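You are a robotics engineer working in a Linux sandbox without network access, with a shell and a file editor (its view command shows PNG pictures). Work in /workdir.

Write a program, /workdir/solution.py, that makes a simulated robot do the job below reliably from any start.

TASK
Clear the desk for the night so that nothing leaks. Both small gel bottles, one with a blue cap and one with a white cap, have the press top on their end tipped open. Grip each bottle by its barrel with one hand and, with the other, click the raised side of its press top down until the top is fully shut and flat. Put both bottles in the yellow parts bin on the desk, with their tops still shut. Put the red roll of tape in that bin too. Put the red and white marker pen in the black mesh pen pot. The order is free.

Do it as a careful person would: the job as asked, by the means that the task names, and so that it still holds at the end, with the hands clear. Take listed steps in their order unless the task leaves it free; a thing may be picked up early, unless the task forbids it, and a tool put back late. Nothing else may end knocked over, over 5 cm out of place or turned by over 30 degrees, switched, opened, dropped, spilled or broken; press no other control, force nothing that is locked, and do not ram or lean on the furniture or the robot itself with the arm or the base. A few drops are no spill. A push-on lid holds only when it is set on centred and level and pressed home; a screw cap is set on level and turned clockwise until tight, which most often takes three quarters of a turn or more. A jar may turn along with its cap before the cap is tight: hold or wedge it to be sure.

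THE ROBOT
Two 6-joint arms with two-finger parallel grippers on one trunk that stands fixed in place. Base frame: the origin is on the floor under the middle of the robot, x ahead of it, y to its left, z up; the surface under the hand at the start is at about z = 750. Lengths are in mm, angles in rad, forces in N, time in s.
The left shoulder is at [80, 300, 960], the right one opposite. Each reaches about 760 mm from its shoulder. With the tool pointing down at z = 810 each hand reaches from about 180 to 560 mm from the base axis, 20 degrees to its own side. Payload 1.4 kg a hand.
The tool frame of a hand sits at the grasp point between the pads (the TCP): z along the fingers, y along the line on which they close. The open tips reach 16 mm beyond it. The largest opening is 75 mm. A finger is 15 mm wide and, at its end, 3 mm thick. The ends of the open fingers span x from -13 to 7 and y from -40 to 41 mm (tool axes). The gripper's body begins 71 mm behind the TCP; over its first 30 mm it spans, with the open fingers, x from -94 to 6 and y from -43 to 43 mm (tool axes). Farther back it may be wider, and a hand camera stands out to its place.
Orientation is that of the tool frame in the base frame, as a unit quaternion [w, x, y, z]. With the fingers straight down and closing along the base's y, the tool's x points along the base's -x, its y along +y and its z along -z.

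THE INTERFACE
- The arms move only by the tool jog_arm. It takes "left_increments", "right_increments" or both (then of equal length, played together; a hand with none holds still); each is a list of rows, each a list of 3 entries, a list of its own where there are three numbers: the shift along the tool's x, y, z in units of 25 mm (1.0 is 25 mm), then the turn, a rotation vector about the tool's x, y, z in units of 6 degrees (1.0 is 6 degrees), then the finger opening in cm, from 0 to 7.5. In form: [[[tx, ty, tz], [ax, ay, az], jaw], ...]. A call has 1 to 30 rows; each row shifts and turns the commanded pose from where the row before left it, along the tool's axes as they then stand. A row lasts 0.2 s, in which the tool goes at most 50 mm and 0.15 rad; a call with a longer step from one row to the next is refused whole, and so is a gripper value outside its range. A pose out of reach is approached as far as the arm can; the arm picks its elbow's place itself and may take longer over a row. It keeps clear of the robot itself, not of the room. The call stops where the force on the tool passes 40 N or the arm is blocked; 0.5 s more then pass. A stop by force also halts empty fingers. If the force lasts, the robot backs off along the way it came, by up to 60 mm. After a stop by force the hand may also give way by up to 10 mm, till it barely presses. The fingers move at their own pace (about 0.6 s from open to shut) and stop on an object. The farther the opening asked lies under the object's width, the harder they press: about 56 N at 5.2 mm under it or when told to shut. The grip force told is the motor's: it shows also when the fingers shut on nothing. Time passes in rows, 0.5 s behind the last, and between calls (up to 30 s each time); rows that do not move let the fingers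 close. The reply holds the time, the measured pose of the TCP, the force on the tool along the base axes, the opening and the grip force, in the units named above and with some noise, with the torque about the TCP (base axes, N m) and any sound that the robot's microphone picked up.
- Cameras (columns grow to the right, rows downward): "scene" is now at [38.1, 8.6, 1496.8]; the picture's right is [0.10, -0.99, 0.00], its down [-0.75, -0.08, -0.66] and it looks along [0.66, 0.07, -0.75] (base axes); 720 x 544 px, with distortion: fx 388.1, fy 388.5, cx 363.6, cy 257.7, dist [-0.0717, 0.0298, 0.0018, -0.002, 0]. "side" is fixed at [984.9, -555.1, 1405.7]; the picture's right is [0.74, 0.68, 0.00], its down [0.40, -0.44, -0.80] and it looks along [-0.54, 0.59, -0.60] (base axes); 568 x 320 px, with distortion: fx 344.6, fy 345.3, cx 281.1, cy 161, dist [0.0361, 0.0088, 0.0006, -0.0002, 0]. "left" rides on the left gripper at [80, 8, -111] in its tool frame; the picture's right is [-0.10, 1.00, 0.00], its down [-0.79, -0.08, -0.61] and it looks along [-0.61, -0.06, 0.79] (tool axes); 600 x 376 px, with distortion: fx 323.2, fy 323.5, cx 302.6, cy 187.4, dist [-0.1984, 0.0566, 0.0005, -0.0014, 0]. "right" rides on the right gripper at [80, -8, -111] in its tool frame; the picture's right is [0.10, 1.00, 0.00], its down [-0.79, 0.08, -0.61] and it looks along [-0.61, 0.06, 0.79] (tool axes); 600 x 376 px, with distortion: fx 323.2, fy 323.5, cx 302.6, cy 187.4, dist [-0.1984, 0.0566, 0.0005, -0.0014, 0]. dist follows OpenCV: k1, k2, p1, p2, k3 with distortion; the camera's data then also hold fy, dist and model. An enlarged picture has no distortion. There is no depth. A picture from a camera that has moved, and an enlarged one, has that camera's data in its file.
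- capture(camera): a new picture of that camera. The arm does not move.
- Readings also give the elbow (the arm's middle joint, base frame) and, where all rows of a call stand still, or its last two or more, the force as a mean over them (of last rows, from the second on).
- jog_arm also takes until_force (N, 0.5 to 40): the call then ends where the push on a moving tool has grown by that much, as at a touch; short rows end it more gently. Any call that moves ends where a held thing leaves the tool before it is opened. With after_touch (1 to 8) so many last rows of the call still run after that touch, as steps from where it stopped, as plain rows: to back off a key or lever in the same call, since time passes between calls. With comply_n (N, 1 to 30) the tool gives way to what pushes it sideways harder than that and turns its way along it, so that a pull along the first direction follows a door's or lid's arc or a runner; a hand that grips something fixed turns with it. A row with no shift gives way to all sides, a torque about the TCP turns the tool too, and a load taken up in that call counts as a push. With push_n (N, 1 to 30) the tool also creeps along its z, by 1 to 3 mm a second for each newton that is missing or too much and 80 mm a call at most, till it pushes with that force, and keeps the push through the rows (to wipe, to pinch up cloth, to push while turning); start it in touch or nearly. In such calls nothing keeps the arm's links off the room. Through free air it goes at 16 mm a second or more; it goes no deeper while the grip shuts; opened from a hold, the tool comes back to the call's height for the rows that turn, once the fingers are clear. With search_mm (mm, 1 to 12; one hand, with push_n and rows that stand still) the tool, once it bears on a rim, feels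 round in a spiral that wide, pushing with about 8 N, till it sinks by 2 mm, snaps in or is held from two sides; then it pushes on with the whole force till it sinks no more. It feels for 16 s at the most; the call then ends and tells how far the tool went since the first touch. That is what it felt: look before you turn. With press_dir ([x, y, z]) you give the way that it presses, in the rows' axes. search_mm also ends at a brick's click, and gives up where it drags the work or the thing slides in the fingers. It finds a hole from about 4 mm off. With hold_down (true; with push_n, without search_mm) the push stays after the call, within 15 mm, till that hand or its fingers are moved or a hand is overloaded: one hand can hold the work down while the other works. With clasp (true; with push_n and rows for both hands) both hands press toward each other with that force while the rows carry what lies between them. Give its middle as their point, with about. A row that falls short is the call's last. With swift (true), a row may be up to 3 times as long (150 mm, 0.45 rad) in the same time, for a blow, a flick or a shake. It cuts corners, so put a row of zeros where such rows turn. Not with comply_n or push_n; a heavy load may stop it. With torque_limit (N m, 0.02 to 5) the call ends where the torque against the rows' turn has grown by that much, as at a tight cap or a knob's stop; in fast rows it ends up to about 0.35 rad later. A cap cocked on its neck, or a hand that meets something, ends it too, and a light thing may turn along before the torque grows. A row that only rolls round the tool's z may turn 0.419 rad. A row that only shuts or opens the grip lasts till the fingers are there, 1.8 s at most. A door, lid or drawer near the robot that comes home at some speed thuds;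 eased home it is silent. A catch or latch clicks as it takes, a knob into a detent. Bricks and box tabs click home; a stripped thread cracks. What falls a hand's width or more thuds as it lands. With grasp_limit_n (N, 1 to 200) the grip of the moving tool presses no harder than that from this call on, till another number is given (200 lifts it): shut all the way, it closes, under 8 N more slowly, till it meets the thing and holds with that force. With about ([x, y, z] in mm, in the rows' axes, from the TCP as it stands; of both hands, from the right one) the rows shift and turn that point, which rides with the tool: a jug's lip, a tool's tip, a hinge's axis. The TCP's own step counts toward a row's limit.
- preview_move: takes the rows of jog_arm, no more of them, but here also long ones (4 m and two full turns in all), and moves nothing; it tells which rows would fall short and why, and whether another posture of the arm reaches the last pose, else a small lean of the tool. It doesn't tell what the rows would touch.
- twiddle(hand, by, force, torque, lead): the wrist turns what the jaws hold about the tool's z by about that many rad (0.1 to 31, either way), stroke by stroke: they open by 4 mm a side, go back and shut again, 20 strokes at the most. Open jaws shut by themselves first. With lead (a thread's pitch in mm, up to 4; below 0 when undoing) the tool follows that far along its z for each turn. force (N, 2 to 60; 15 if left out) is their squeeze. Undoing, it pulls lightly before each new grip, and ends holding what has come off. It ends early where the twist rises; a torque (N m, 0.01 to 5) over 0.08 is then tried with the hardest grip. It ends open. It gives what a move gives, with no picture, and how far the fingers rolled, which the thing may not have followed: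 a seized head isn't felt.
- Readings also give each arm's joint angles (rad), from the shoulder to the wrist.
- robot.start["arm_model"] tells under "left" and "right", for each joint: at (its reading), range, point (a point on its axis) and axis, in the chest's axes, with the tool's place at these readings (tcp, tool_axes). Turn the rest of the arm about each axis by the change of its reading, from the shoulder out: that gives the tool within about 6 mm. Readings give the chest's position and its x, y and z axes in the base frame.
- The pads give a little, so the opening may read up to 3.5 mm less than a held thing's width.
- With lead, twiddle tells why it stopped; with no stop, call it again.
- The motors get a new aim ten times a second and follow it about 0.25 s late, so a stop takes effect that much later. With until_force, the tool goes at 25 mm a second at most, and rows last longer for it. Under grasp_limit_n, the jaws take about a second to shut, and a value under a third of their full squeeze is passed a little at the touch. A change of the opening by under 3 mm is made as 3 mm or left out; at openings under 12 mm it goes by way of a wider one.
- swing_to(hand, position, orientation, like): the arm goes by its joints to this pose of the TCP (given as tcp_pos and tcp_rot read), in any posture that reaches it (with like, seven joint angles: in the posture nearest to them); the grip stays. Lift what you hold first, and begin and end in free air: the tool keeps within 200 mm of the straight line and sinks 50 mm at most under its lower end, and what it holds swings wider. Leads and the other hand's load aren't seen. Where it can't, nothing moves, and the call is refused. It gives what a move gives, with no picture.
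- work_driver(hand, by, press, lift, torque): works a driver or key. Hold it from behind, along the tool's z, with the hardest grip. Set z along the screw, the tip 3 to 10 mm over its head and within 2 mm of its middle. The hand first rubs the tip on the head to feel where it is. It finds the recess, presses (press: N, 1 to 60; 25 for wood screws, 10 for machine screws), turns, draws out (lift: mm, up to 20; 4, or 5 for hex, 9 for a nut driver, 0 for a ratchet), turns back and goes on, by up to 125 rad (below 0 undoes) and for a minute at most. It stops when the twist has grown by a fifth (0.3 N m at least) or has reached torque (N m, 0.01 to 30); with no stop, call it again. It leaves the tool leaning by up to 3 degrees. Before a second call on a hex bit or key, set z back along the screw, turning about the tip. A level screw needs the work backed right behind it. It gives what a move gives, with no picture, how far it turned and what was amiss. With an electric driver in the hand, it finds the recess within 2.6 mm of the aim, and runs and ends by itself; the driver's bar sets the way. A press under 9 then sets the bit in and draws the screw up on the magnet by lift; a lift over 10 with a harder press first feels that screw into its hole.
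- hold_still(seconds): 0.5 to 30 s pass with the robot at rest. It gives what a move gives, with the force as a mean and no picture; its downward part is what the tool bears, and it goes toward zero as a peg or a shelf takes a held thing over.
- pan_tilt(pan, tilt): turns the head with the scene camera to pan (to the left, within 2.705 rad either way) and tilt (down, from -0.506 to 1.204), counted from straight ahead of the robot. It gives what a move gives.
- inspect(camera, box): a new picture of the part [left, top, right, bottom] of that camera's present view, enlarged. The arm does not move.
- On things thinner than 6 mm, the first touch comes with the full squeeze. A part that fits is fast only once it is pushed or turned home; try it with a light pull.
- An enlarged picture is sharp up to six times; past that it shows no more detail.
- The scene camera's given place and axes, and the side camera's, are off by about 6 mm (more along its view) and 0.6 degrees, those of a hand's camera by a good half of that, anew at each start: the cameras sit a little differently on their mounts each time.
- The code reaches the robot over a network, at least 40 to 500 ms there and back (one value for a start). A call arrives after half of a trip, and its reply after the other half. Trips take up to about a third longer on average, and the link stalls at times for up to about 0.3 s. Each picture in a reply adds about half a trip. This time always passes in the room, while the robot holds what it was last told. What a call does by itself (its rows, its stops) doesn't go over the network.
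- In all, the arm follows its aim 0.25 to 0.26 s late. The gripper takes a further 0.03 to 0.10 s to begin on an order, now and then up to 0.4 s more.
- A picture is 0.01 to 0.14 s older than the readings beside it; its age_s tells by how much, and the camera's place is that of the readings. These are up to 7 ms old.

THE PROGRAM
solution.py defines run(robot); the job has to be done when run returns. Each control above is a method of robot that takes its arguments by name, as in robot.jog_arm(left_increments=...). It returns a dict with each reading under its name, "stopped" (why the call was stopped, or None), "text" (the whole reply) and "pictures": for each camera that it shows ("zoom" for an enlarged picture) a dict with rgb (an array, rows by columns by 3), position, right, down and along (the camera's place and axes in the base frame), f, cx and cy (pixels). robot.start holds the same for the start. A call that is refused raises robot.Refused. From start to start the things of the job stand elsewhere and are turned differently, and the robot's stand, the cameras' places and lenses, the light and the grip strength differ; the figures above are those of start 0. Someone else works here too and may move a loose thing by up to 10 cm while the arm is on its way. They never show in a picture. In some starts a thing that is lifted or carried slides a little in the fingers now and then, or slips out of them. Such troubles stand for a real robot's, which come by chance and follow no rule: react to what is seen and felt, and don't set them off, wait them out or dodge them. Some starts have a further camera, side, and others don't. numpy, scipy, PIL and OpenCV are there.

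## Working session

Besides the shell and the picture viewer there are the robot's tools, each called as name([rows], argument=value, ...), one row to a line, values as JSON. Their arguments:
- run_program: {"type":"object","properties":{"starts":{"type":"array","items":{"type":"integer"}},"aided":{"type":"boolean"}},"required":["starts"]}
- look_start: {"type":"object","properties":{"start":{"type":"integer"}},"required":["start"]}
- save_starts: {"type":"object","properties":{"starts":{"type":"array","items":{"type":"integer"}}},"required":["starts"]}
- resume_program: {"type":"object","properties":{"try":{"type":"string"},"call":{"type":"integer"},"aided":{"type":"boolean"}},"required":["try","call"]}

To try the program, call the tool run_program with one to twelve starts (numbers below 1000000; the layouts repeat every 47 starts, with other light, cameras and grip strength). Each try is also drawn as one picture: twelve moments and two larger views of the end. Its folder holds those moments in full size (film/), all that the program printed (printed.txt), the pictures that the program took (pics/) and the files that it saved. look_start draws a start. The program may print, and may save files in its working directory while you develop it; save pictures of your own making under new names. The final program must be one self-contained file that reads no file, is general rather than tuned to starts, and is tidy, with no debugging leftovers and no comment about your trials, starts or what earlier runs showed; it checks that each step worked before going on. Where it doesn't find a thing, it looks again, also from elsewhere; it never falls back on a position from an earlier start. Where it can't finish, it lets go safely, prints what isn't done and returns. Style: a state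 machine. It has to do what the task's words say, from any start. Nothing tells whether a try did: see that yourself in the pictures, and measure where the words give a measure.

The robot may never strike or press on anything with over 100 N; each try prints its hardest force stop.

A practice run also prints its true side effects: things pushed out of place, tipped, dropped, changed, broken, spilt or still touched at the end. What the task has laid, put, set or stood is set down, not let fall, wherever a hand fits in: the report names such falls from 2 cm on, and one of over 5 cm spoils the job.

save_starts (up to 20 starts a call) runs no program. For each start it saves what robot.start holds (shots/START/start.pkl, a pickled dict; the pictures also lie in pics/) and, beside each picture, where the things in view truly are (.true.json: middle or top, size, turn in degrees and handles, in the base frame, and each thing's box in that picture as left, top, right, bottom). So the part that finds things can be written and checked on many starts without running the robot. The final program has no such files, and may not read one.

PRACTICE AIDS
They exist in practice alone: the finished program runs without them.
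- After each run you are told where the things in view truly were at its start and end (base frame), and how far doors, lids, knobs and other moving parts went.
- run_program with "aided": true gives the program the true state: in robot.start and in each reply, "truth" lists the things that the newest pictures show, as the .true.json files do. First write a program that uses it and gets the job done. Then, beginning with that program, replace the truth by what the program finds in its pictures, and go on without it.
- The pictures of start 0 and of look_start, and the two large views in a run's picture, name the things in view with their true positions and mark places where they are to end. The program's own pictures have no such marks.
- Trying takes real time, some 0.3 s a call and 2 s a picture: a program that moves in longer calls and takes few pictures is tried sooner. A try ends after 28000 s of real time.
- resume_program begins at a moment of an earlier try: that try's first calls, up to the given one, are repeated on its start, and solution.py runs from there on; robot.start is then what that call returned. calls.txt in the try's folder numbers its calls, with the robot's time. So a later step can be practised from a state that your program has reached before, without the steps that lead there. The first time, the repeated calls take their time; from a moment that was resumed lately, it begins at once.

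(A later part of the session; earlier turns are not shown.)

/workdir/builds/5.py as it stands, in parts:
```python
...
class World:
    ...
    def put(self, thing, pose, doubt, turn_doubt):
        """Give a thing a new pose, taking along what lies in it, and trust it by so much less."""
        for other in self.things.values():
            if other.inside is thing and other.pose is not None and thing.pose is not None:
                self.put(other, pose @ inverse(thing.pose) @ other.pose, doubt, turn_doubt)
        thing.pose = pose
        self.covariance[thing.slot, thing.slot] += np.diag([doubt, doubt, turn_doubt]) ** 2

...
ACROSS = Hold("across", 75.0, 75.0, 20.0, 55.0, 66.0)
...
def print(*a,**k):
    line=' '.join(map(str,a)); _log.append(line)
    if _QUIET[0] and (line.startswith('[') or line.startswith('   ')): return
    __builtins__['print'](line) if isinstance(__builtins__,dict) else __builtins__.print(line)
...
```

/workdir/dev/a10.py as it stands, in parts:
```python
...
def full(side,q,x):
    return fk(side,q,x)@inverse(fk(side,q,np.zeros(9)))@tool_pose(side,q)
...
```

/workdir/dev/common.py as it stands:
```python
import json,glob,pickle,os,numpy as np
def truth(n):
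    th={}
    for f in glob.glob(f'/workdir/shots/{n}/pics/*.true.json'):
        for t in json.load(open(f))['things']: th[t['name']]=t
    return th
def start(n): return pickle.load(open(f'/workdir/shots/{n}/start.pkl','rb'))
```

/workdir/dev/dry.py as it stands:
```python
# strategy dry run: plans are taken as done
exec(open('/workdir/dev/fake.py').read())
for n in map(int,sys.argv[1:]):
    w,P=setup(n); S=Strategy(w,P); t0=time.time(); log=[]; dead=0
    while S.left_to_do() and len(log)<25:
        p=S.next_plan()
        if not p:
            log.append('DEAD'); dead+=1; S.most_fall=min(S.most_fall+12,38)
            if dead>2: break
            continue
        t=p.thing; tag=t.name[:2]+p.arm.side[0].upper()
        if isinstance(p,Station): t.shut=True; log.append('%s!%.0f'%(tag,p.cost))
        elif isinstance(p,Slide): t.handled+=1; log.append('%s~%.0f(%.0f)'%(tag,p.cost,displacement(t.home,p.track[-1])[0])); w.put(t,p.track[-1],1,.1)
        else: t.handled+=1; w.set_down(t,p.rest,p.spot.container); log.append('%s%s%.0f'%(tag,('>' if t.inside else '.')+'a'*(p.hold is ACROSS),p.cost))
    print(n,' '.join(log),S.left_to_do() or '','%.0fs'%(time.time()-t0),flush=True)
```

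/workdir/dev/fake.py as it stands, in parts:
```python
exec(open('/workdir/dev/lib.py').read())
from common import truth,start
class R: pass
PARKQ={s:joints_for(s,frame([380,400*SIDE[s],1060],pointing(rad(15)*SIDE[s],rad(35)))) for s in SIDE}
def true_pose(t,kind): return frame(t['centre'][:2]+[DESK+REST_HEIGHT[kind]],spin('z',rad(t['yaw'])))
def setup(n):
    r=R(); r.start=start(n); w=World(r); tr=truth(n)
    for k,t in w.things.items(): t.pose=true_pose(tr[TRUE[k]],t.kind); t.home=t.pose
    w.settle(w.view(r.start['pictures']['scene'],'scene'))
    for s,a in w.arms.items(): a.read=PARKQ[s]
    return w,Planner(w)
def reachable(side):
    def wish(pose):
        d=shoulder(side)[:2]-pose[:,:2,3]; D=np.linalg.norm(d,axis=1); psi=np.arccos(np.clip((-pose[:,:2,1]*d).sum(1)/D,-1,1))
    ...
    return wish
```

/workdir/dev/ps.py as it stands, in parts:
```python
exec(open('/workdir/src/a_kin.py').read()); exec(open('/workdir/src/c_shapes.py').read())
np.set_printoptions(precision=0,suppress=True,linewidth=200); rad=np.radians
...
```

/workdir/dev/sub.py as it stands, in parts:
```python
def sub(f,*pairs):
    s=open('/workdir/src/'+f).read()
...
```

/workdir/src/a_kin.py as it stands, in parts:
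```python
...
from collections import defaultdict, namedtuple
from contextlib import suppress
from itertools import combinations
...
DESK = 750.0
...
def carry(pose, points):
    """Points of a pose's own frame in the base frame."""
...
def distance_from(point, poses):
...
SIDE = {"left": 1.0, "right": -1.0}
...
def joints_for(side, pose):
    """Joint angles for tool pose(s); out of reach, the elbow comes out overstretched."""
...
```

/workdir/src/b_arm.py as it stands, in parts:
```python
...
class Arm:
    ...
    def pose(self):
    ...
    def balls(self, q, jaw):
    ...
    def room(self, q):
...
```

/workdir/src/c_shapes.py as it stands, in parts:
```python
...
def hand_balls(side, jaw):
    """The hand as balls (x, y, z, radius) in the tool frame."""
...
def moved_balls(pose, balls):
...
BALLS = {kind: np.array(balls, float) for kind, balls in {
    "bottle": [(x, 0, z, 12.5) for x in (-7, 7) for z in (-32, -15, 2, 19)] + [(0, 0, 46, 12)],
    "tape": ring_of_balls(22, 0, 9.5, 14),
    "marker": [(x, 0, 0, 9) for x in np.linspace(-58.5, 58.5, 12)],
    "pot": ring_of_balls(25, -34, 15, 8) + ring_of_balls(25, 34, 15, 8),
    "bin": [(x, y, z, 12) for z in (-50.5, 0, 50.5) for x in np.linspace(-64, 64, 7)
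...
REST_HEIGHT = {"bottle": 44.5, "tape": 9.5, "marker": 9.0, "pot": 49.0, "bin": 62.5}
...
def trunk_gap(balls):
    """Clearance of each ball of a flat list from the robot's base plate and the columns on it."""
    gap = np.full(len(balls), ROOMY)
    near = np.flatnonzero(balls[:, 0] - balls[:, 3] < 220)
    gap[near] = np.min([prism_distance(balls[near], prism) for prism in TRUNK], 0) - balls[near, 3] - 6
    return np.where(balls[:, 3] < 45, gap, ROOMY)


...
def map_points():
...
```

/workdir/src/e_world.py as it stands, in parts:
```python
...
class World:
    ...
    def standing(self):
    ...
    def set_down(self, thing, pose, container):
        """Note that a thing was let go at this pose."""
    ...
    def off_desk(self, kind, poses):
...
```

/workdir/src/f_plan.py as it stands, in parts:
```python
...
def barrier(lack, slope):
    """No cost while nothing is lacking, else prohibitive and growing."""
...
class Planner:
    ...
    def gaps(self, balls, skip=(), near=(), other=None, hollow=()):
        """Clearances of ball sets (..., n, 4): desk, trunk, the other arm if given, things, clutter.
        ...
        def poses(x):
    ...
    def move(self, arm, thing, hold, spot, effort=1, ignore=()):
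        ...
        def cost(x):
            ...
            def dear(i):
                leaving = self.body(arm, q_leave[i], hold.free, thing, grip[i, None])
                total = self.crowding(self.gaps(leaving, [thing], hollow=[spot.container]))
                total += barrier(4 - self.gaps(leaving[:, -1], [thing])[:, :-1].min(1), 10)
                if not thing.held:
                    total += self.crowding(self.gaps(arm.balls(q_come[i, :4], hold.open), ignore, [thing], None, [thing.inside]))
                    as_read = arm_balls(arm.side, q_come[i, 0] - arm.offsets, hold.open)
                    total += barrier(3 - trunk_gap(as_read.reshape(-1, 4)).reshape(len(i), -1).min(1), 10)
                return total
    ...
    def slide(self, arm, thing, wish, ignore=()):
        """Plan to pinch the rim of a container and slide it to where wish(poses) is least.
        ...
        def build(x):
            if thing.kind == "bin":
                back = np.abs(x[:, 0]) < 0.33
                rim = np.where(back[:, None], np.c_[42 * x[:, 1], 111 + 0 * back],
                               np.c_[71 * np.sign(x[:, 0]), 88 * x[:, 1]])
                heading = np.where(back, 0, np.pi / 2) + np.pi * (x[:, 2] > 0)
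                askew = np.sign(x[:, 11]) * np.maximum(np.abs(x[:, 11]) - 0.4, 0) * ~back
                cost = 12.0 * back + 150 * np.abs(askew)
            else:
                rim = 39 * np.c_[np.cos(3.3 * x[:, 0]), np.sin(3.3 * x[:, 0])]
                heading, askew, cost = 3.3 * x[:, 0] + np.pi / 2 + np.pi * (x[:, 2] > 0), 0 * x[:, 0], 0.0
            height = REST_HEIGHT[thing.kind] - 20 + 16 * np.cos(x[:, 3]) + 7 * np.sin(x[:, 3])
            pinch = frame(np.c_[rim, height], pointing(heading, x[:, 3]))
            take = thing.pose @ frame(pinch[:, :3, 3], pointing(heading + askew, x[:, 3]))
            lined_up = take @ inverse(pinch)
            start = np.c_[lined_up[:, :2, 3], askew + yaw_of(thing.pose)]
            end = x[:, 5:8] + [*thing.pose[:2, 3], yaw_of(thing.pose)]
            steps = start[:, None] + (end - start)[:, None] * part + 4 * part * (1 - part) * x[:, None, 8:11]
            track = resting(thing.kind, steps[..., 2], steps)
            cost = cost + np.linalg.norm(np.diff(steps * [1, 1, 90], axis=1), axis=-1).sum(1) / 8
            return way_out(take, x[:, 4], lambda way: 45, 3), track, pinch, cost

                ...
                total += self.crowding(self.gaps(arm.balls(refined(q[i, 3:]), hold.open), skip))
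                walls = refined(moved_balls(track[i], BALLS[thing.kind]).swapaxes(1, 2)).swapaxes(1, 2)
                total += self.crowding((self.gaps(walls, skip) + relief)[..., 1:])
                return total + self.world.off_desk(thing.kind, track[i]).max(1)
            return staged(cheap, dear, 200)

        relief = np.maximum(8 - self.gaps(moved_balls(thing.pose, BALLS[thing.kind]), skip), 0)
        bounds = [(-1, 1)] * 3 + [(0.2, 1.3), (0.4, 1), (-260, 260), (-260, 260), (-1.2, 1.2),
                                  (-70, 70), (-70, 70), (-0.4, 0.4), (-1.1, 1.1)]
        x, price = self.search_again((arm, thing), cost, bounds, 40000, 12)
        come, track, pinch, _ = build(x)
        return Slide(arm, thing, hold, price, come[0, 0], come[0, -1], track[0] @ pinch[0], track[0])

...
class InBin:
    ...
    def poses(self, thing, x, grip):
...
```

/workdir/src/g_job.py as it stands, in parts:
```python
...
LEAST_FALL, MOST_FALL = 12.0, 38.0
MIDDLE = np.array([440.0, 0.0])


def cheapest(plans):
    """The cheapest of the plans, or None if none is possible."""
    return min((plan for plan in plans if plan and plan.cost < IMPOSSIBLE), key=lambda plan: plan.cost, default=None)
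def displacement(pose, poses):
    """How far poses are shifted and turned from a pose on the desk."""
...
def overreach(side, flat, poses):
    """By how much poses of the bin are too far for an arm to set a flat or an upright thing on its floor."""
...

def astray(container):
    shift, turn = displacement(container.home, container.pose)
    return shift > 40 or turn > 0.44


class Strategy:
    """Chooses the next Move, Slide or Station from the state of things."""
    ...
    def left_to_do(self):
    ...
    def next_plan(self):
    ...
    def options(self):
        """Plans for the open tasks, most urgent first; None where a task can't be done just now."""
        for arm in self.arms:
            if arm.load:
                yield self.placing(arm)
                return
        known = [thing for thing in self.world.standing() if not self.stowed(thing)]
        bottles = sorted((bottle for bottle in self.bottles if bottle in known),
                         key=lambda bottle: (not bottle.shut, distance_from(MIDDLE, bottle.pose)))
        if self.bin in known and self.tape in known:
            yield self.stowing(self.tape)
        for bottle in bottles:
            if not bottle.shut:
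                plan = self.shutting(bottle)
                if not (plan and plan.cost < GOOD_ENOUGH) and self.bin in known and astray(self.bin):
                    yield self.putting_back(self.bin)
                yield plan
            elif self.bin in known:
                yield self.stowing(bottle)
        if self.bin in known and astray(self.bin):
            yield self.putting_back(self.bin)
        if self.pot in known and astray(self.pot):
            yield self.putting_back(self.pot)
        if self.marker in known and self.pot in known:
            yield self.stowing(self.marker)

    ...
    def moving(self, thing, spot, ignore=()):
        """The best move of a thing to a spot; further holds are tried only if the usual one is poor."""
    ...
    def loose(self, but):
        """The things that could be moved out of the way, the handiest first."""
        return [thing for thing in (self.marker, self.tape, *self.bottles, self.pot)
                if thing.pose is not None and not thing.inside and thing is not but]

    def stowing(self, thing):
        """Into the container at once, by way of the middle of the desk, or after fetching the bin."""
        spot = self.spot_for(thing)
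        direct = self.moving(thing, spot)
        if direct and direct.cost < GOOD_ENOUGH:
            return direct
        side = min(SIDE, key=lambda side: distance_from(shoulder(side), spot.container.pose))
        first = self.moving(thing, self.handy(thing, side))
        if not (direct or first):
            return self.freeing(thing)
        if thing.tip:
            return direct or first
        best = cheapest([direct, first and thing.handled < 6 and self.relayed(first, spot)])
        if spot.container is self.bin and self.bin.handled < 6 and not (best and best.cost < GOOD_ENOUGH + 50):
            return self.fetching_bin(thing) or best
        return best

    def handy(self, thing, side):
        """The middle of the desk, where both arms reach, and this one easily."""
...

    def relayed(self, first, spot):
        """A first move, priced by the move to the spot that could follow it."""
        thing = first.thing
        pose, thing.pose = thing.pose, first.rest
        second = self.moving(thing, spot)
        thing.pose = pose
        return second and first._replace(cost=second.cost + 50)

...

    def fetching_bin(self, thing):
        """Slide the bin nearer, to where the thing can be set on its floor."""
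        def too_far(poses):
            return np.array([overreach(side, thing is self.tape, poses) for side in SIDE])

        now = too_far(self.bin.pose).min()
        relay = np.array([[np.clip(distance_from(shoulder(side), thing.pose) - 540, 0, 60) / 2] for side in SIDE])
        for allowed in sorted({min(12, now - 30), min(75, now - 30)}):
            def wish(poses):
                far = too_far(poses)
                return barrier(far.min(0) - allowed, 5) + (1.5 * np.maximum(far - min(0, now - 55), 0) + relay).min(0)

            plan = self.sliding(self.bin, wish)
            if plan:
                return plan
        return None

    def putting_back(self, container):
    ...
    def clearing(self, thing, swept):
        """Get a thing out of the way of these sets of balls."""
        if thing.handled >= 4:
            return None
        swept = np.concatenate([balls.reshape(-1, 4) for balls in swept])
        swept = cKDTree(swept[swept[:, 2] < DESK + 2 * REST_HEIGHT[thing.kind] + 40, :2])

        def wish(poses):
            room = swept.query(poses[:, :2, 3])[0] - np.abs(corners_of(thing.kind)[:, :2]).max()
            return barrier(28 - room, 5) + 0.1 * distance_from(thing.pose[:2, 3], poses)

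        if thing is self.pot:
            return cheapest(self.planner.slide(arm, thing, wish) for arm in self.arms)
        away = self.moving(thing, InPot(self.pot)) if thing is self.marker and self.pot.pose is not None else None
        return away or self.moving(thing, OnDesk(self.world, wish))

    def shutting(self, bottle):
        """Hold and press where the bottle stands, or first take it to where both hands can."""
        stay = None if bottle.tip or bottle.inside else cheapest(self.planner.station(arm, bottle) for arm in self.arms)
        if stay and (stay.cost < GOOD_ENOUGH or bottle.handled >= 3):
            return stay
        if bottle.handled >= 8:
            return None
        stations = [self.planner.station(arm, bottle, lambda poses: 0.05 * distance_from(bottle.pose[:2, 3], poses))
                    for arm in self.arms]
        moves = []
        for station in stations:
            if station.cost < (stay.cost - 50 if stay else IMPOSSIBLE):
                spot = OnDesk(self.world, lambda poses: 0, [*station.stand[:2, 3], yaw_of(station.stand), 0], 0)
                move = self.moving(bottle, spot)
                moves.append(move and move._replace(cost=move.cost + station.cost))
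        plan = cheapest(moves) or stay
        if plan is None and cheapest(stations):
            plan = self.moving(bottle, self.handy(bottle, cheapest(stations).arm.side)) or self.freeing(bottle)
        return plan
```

```bash
cd /workdir && cat > /tmp/e.py <<'E'
exec(open('/workdir/dev/sub.py').read())
sub('c_shapes.py',' - balls[near, 3] - 6\n',' - balls[near, 3]\n')
sub('f_plan.py','total += barrier(3 - trunk_gap','total += barrier(2 - trunk_gap')
E
python3 /tmp/e.py; cat > /tmp/t.py <<'E'
exec(open('/workdir/dev/fake.py').read())
np.set_printoptions(precision=2)
w,P=setup(43); S=Strategy(w,P); t=S.tape; B=S.bin
print([ (overreach(s,True,B.pose),overreach(s,False,B.pose)) for s in SIDE])
def too_far(poses): return np.array([overreach(side, True, poses) for side in SIDE])
now=too_far(B.pose).min()
for ign in ([],[S.pot],S.loose(B)):
  for allowed in (12,75,now-30):
    def wish(poses):
        far = too_far(poses)
        return barrier(far.min(0) - allowed, 5) + (1.5 * np.maximum(far - min(0, now - 55), 0)).min(0)
    arm=S.arms[0]
    p=P.slide(arm,B,wish,ign); q=arm.joints_for(p.take)
    print([t.name[:2] for t in ign],'%.0f'%allowed,'%.0f'%p.cost,P.found[(arm,B)][-1],'room %.3f'%arm.room(q),q,P.gaps(arm.balls(q,44)[None],hollow=[B]),'off',w.off_desk('bin',p.track).max(),p.track[-1][:2,3])
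E
OMP_NUM_THREADS=1 python3 /tmp/t.py
```

```text
[(np.float64(173.79180280232333), np.float64(88.79180280232333)), (np.float64(229.908870535167), np.float64(166.16143197013207))]
[] 12 2683 [  -0.23   -1.     -0.25    1.15    0.85 -184.93  -19.76    1.07  -12.1   -70.      0.35    0.11] room 0.111 [ 0.01  1.31  0.58  0.1   1.39 -0.08] [[ 30.    30.    30.    30.    30.    30.   -18.92  -3.87  30.  ]] off 0.0 [618.07 126.24]
[] 75 2671 [   0.03   -1.     -0.28    1.15    0.79 -190.15  -18.56    1.12   16.32  -67.11    0.4     0.12] room 0.113 [ 0.01  1.31  0.58  0.1   1.39 -0.08] [[ 30.    30.    30.    30.    30.    30.   -18.93  -3.9   30.  ]] off 0.0 [612.85 127.44]
[] 144 2669 [   0.05   -1.     -0.11    1.15    0.86 -187.09  -19.24    1.18   14.23  -64.97    0.37   -0.19] room 0.120 [ 0.01  1.31  0.59  0.1   1.39 -0.08] [[ 30.    30.    30.    30.    30.    30.   -18.95  -3.97  30.  ]] off 0.0 [615.91 126.76]
['po'] 12 1104 [   0.02   -0.7    -0.51    1.21    0.58 -169.51   43.69    0.09  -43.36    9.76    0.19   -0.71] room 0.004 [ 0.02  1.39  0.47  0.08  1.39 -0.07] [[ 30.    30.    30.    30.    30.    30.   -21.93  -1.91  30.  ]] off 0.0 [633.49 189.69]
['po'] 75 1101 [   0.03   -0.7    -0.55    1.21    0.66 -142.3    50.56   -0.39  -31.73    9.57    0.15   -0.65] room 0.004 [ 0.02  1.39  0.47  0.08  1.39 -0.07] [[ 30.    30.    30.    30.    30.    30.   -21.93  -1.92  30.  ]] off 0.0 [660.7  196.56]
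['po'] 144 1099 [  -0.01   -0.7    -0.53    1.21    0.64 -136.08   30.45   -0.52   -5.39    8.08    0.11   -0.51] room 0.004 [ 0.02  1.39  0.47  0.08  1.39 -0.07] [[ 30.    30.    30.    30.    30.    30.   -21.93  -1.91  30.  ]] off 0.0 [666.92 176.45]
['ma', 'ta', 'bl', 'wh', 'po'] 12 1099 [   0.07   -0.7    -0.74    1.21    0.69 -133.68   15.07   -0.61   -4.02   -1.22    0.07   -0.6 ] room 0.004 [ 0.02  1.39  0.47  0.08  1.39 -0.07] [[ 30.    30.    30.    30.    30.    30.   -21.93  -1.91  30.  ]] off 0.0 [669.32 161.07]
['ma', 'ta', 'bl', 'wh', 'po'] 75 1099 [   0.01   -0.7    -0.76    1.21    0.65 -129.28   22.94   -0.63   -0.57   -1.57    0.04   -0.69] room 0.004 [ 0.02  1.39  0.47  0.08  1.39 -0.07] [[ 30.    30.    30.    30.    30.    30.   -21.93  -1.91  30.  ]] off 0.0 [673.72 168.94]
['ma', 'ta', 'bl', 'wh', 'po'] 144 1098 [   0.     -0.7    -0.77    1.21    0.65 -129.28   22.94   -0.63    0.42   -1.68    0.01   -0.69] room 0.004 [ 0.02  1.39  0.47  0.08  1.39 -0.07] [[ 30.    30.    30.    30.    30.    30.   -21.93  -1.91  30.  ]] off 0.0 [673.72 168.94]
```

```bash
cd /workdir && cat > /tmp/e.py <<'E'
exec(open('/workdir/dev/sub.py').read())
sub('f_plan.py',
 "height = REST_HEIGHT[thing.kind] - 20 + 16","height = REST_HEIGHT[thing.kind] - x[:, 12] + 16",
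 "            cost = cost + np.linalg.norm(np.diff(steps * [1, 1, 90], axis=1), axis=-1).sum(1) / 8\n",
 "            cost += (20 - x[:, 12]) ** 2 + np.linalg.norm(np.diff(steps * [1, 1, 90], axis=1), axis=-1).sum(1) / 8\n",
 "(-0.4, 0.4), (-1.1, 1.1)]","(-0.4, 0.4), (-1.1, 1.1), (13, 21)]")
sub('g_job.py',
 ('        if self.bin in known and astray(self.bin):\n            yield self.putting_back(self.bin)\n        if self.pot','        if self.marker in known and self.pot'),
'''        strays = [box for box in (self.bin, self.pot) if box in known and astray(box)]
        if strays and self.marker in known:
            with supposing({box: box.home for box in strays}):
                boxed_in = not self.fetching(self.marker)
            yield boxed_in and self.fetching(self.marker)
        for box in strays:
            yield self.putting_back(box)
''',
 'def astray(container):','''@contextmanager
def supposing(poses):
    """Plan for a while as if things had these poses."""
    actual = {thing: thing.pose for thing in poses}
    for thing in poses:
        thing.pose = poses[thing]
    yield
    for thing in poses:
        thing.pose = actual[thing]


def astray(container):''',
 ('        side = min(SIDE, key','        if not (direct or first)'),'        first = self.fetching(thing)\n',
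 ('    def relayed(self','    def fetching_bin'),
'''    def fetching(self, thing, ignore=()):
        """The best move of a thing to a handy place for the arm that is nearer to its container."""
        container = self.pot if thing is self.marker else self.bin
        side = "left" if container.pose is None or container.pose[1, 3] > 0 else "right"
        return self.moving(thing, self.handy(thing, side), ignore)

    def relayed(self, first, spot):
        """A first move, priced by the move to the spot that could follow it."""
        with supposing({first.thing: first.rest}):
            second = self.moving(first.thing, spot)
        return second and first._replace(cost=second.cost + 50)

    def freeing(self, thing):
        """Clear away what keeps the hands from gripping a thing."""
        near = [other for other in self.loose(thing) if distance_from(thing.pose[:2, 3], other.pose) < 250]
        for blockers in [*combinations(near, 1), *combinations(near, 2)]:
            move = self.fetching(thing, blockers)
            plan = move and self.clearing(blockers[0], [
                moved_balls(np.array([move.take, move.before]), hand_balls(move.arm.side, move.hold.open))])
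            if plan:
                return plan
        return None

''',
 '(self.marker, self.tape, *self.bottles, self.pot)\n','(self.marker, self.tape, *self.bottles, self.pot, self.bin)\n',
 ('            room = swept.query(','            return barrier(28'),
 '            room = swept.query(carry(poses, FOOTPRINT[thing.kind])[..., :2], distance_upper_bound=90)[0].min(1)\n',
 'barrier(28 - room, 5)','barrier(CLEAR_OF[thing.kind] - room, 5)',
 '        if thing is self.pot:\n            return cheapest(self.planner.slide','        if thing.is_container:\n            return cheapest(self.planner.slide',
 'MIDDLE = np.array([440.0, 0.0])\n','''MIDDLE = np.array([440.0, 0.0])
FOOTPRINT = defaultdict(lambda: np.zeros((1, 3)), marker=np.outer([-55, 0, 55], [1, 0, 0]),
                        bin=np.array([[x, y, 0] for x in (-45, 45) for y in (-90, 0, 90)]))
CLEAR_OF = {"bottle": 47.0, "tape": 59.0, "marker": 48.0, "pot": 68.0, "bin": 68.0}
''',
 "self.moving(bottle, self.handy(bottle, cheapest(stations).arm.side)) or self.freeing(bottle)","self.fetching(bottle) or self.freeing(bottle)")
sub('a_kin.py','from contextlib import suppress','from contextlib import contextmanager, suppress')
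E
python3 /tmp/e.py; (OMP_NUM_THREADS=1 timeout 570 python3 dev/dry.py 43 45 > /tmp/d1.txt 2>&1 &) ; OMP_NUM_THREADS=1 timeout 570 python3 dev/dry.py 21 9; cat /tmp/d1.txt
```

```text
21 biR~34(105) taL.97 taL>46 whL.45 whR!24 whL>21 blR.56 blR!24 blL>28 biR~40(2) maL>33  117s
9 poL~40(128) biL~48(160) taL>82 whL!70 whL>25 blR.59 blR!25 blL>38 biL~81(1) poL~35(1) poL~28(75) maL.92 poL~30(1) maL>29  153s
```

```bash
sleep 100; cat /tmp/d1.txt; pgrep -f dry.py
```

```text
6690
6693
```

```bash
cd /workdir && pkill -f dry.py; cat > dev/dry.py <<'E'
# strategy dry run: plans are taken as done. V=1: trace the planner's calls
exec(open('/workdir/dev/fake.py').read())
if os.environ.get('V'):
    for name in ('move','slide','station'):
        def wr(f,name=name):
            def g(s,arm,thing,*a,**k):
                t=time.time(); p=f(s,arm,thing,*a,**k); ign=k.get('ignore',a[1] if name=='slide' and len(a)>1 else ())
                print('     %s %s %s %s ign %s: %.0f  %.1fs'%(name,arm.side,thing.name,type(a[1]).__name__ if name=='move' else '',[x.name[:2] for x in ign],p.cost,time.time()-t),flush=True); return p
            return g
        setattr(Planner,name,wr(getattr(Planner,name)))
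for n in map(int,sys.argv[1:]):
    w,P=setup(n); S=Strategy(w,P); t0=time.time(); log=[]; dead=0
    while S.left_to_do() and len(log)<25:
        p=S.next_plan()
        if not p:
            log.append('DEAD'); dead+=1; S.most_fall=min(S.most_fall+12,38)
            if dead>2: break
            continue
        t=p.thing; tag=t.name[:2]+p.arm.side[0].upper()
        if isinstance(p,Station): t.shut=True; log.append('%s!%.0f'%(tag,p.cost))
        elif isinstance(p,Slide): t.handled+=1; log.append('%s~%.0f(%.0f)'%(tag,p.cost,displacement(t.home,p.track[-1])[0])); w.put(t,p.track[-1],1,.1)
        else: t.handled+=1; w.set_down(t,p.rest,p.spot.container); log.append('%s%s%.0f'%(tag,('>' if t.inside else '.')+'a'*(p.hold is ACROSS),p.cost))
        if os.environ.get('V'): print(log[-1],t.pose[:2,3],flush=True)
    print(n,' '.join(log),S.left_to_do() or '','%.0fs'%(time.time()-t0),flush=True)
E
(OMP_NUM_THREADS=1 timeout 200 python3 dev/dry.py 45 > /tmp/d1.txt 2>&1 &) ; V=1 OMP_NUM_THREADS=1 timeout 200 python3 dev/dry.py 43; cat /tmp/d1.txt
```

```text
     move left tape InBin ign []: 1314  0.8s
     move right tape InBin ign []: 5085  0.2s
     move left tape InBin ign []: 1354  0.8s
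     move right tape InBin ign []: 5325  0.2s
     move left tape OnDesk ign []: 33  0.8s
     move right tape OnDesk ign []: 34  0.7s
     move left tape InBin ign []: 1359  0.8s
     move right tape InBin ign []: 5088  0.2s
     move left tape InBin ign []: 1353  0.8s
     move right tape InBin ign []: 5139  0.2s
     slide left bin  ign []: 3875  4.0s
     slide right bin  ign []: 5304  1.5s
     slide left bin  ign ['ma', 'ta', 'bl', 'wh', 'po']: 86  1.7s
     slide right bin  ign ['ma', 'ta', 'bl', 'wh', 'po']: 5299  0.8s
     slide left bin  ign ['ma']: 3862  2.2s
     slide left bin  ign ['ta']: 3848  4.5s
     slide left bin  ign ['bl']: 3858  2.3s
     slide left bin  ign ['wh']: 2721  3.1s
     slide left bin  ign ['po']: 84  2.5s
     slide left pot  ign []: 1097  2.6s
     slide right pot  ign []: 5783  0.7s
     slide left bin  ign ['ma', 'ta']: 2740  3.1s
     slide left bin  ign ['ma', 'bl']: 2719  2.4s
     slide left bin  ign ['ma', 'wh']: 2717  1.9s
     slide left bin  ign ['ma', 'po']: 83  3.0s
     move left marker InPot ign []: 67  0.7s
     move right marker InPot ign []: 5462  0.5s
maL>67 [652.2 253.4]
     move left tape InBin ign []: 1305  1.1s
     move right tape InBin ign []: 5084  0.3s
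     move left tape InBin ign []: 1343  1.3s
     move right tape InBin ign []: 5142  0.3s
     move left tape OnDesk ign []: 32  1.2s
     move right tape OnDesk ign []: 33  0.8s
     move left tape InBin ign []: 1327  2.0s
     move right tape InBin ign []: 5087  0.4s
     move left tape InBin ign []: 1347  1.7s
     move right tape InBin ign []: 5138  0.5s
     slide left bin  ign []: 2775  5.8s
     slide right bin  ign []: 5298  1.4s
     slide left bin  ign ['ta', 'bl', 'wh', 'po']: 155  3.5s
     slide right bin  ign ['ta', 'bl', 'wh', 'po']: 5298  2.8s
     slide left bin  ign ['ta']: 2774  3.6s
     slide left bin  ign ['bl']: 2762  5.3s
     slide left bin  ign ['wh']: 2735  6.0s
     slide left bin  ign ['po']: 1204  5.3s
     slide left bin  ign ['ta', 'bl']: 2761  4.2s
     slide left bin  ign ['ta', 'wh']: 2722  3.7s
     slide left bin  ign ['ta', 'po']: 1202  4.8s
     slide left bin  ign ['bl', 'wh']: 2719  5.7s
     slide left bin  ign ['bl', 'po']: 180  5.1s
     move left blue bottle OnDesk ign []: 5652  0.3s
     move right blue bottle OnDesk ign []: 51  1.1s
blR.51 [523.1 -32.9]
     move left tape InBin ign []: 1304  1.6s
     move right tape InBin ign []: 5084  0.4s
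     move left tape InBin ign []: 1342  2.0s
     move right tape InBin ign []: 5139  0.4s
     move left tape OnDesk ign []: 32  1.6s
     move right tape OnDesk ign []: 33  1.1s
     move left tape InBin ign []: 1303  1.1s
     move right tape InBin ign []: 5086  0.3s
     move left tape InBin ign []: 1347  1.3s
     move right tape InBin ign []: 5143  0.3s
     slide left bin  ign []: 2760  4.7s
     slide right bin  ign []: 5298  2.8s
     slide left bin  ign ['ta', 'bl', 'wh', 'po']: 135  4.4s
     slide right bin  ign ['ta', 'bl', 'wh', 'po']: 5298  2.8s
     slide left bin  ign ['ta']: 2760  2.6s
     slide left bin  ign ['bl']: 2720  5.5s
     slide left bin  ign ['wh']: 2707  6.2s
     slide left bin  ign ['po']: 148  5.7s
     slide left pot  ign []: 1142  4.8s
     slide right pot  ign []: 5776  2.6s
     slide left bin  ign ['ta', 'bl']: 2718  3.2s
     slide left bin  ign ['ta', 'wh']: 2706  4.6s
     slide left bin  ign ['ta', 'po']: 139  4.5s
     move left tape OnDesk ign []: 28  1.5s
     move right tape OnDesk ign []: 28  1.1s
taL.28 [457.9  76.3]
     move left tape InBin ign []: 1302  1.4s
     move right tape InBin ign []: 5088  0.3s
     move left tape InBin ign []: 1356  1.3s
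     move right tape InBin ign []: 5142  0.5s
     move left tape OnDesk ign []: 32  1.5s
     move right tape OnDesk ign []: 33  0.8s
     move left tape InBin ign []: 1305  1.3s
     move right tape InBin ign []: 5084  0.5s
     move left tape InBin ign []: 1355  1.3s
     move right tape InBin ign []: 5140  0.3s
     slide left bin  ign []: 2717  5.0s
     slide right bin  ign []: 5298  2.2s
     slide left bin  ign ['ta', 'bl', 'wh', 'po']: 131  2.9s
     slide right bin  ign ['ta', 'bl', 'wh', 'po']: 5298  1.3s
45 biL~49(95) taL>93 biL~50(0) whR.82 whL!52 whL>36 blR.93 blL!52 blL>55 biL~24(8) maL>36  65s
```

```bash
cd /workdir && cat > /tmp/t.py <<'E'
exec(open('/workdir/dev/fake.py').read())
np.set_printoptions(precision=2)
w,P=setup(43); S=Strategy(w,P); t=S.tape; B=S.bin
def too_far(poses): return np.array([overreach(side, True, poses) for side in SIDE])
now=too_far(B.pose).min()
def wish(poses):
    far = too_far(poses)
    return barrier(far.min(0) - 12, 5) + (1.5 * np.maximum(far - min(0, now - 55), 0)).min(0)
arm=S.arms[0]
p=P.slide(arm,B,wish,[S.pot]); print(p.cost,P.found[(arm,B)][-1])
sw=np.concatenate([moved_balls(p.track,BALLS['bin']).reshape(-1,4),moved_balls(p.hand,hand_balls('left',44)).reshape(-1,4)]); sw=sw[sw[:,2]<DESK+138]
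im=np.full((700,700,3),255,np.uint8); X=lambda p:(int(450-p[1]),int(950-p[0]))
pts=map_points()
for i in range(0,240):
  for j in range(0,320):
    c=(200,255,200) if w.inland[i,j]>0 else None
    if w.clutter[i,j]==0: c=(120,120,255)
    if c: cv2.rectangle(im,X(pts[i,j]-2),X(pts[i,j]+2),c,-1)
for b in sw: cv2.circle(im,X(b),int(b[3]),(200,200,0),1)
for th in w.standing():
    for b in moved_balls(th.pose,BALLS[th.kind]): cv2.circle(im,X(b),int(b[3]),(0,0,0),1)
cv2.imwrite('view/m.png',im)
tree=cKDTree(sw[:,:2])
def wish2(poses): return barrier(68-tree.query(poses[:,:2,3])[0],5)+.1*distance_from(S.pot.pose[:2,3],poses)
for ign in ([],S.loose(S.pot)):
    s=P.slide(arm,S.pot,wish2,ign); print(s.cost,P.found[(arm,S.pot)][-1],wish2(s.track[-1:]),w.off_desk('pot',s.track),arm.room(arm.joints_for(s.hand)),P.gaps(arm.balls(arm.joints_for(s.hand),30),[S.pot]).min(0))
E
OMP_NUM_THREADS=1 python3 /tmp/t.py
```

```text
85.05535992447133 [  -0.05   -0.98   -0.31    1.17    0.61 -169.73   41.51    0.2    36.91    7.51   -0.1     0.84   15.11]
1149.0229883506474 [  -0.9    -0.32   -0.98    0.56    0.4  -154.91 -122.18   -0.81   58.74   58.28    0.29    0.52   17.89] [19.73] [   0.   1053.06 1053.06 1041.   1053.06 1069.   1069.  ] [0.34 0.26 0.33 0.51 0.73 0.74 0.7 ] [30. 30. 30. 30. 30. 30. 30. 30.]
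58.46585715056578 [   0.28   -0.2     0.43    0.71    0.57 -155.31 -142.41   -0.07  -19.62  -39.82   -0.27    0.04   20.04] [21.07] [0. 0. 0. 0. 0. 0. 0.] [0.68 0.9  1.06 1.18 1.15 1.05 0.97] [30. 30. 30. 30. 30. 30. 30. 30.]
```

View /workdir/view/m.png

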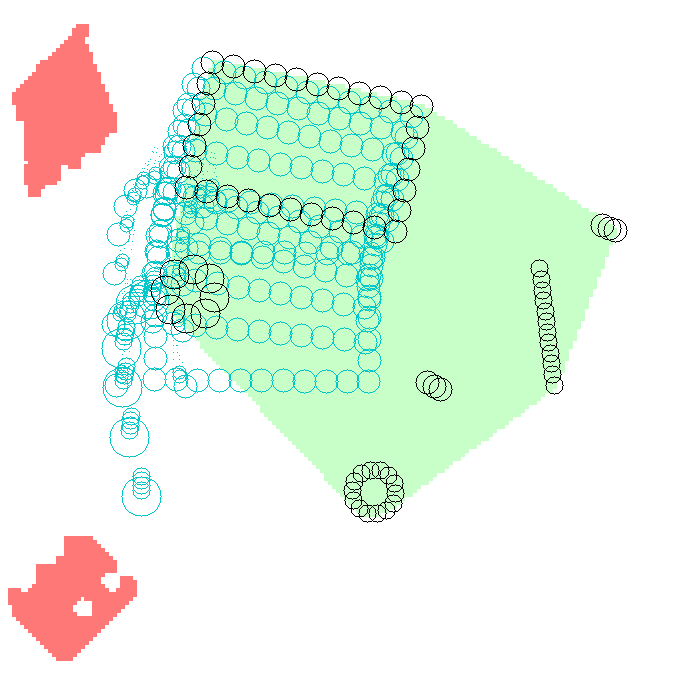

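```bash
cd /workdir; ls; wc -l src/*.py
```

```text
__pycache__
builds
dev
mk.sh
mkr.sh
pics
runs
shots
solution.py
src
start0
view
   156 src/a_kin.py
   200 src/b_arm.py
   123 src/c_shapes.py
   275 src/d_vision.py
   334 src/e_world.py
   484 src/f_plan.py
   248 src/g_job.py
   403 src/h_run.py
  2223 total
```

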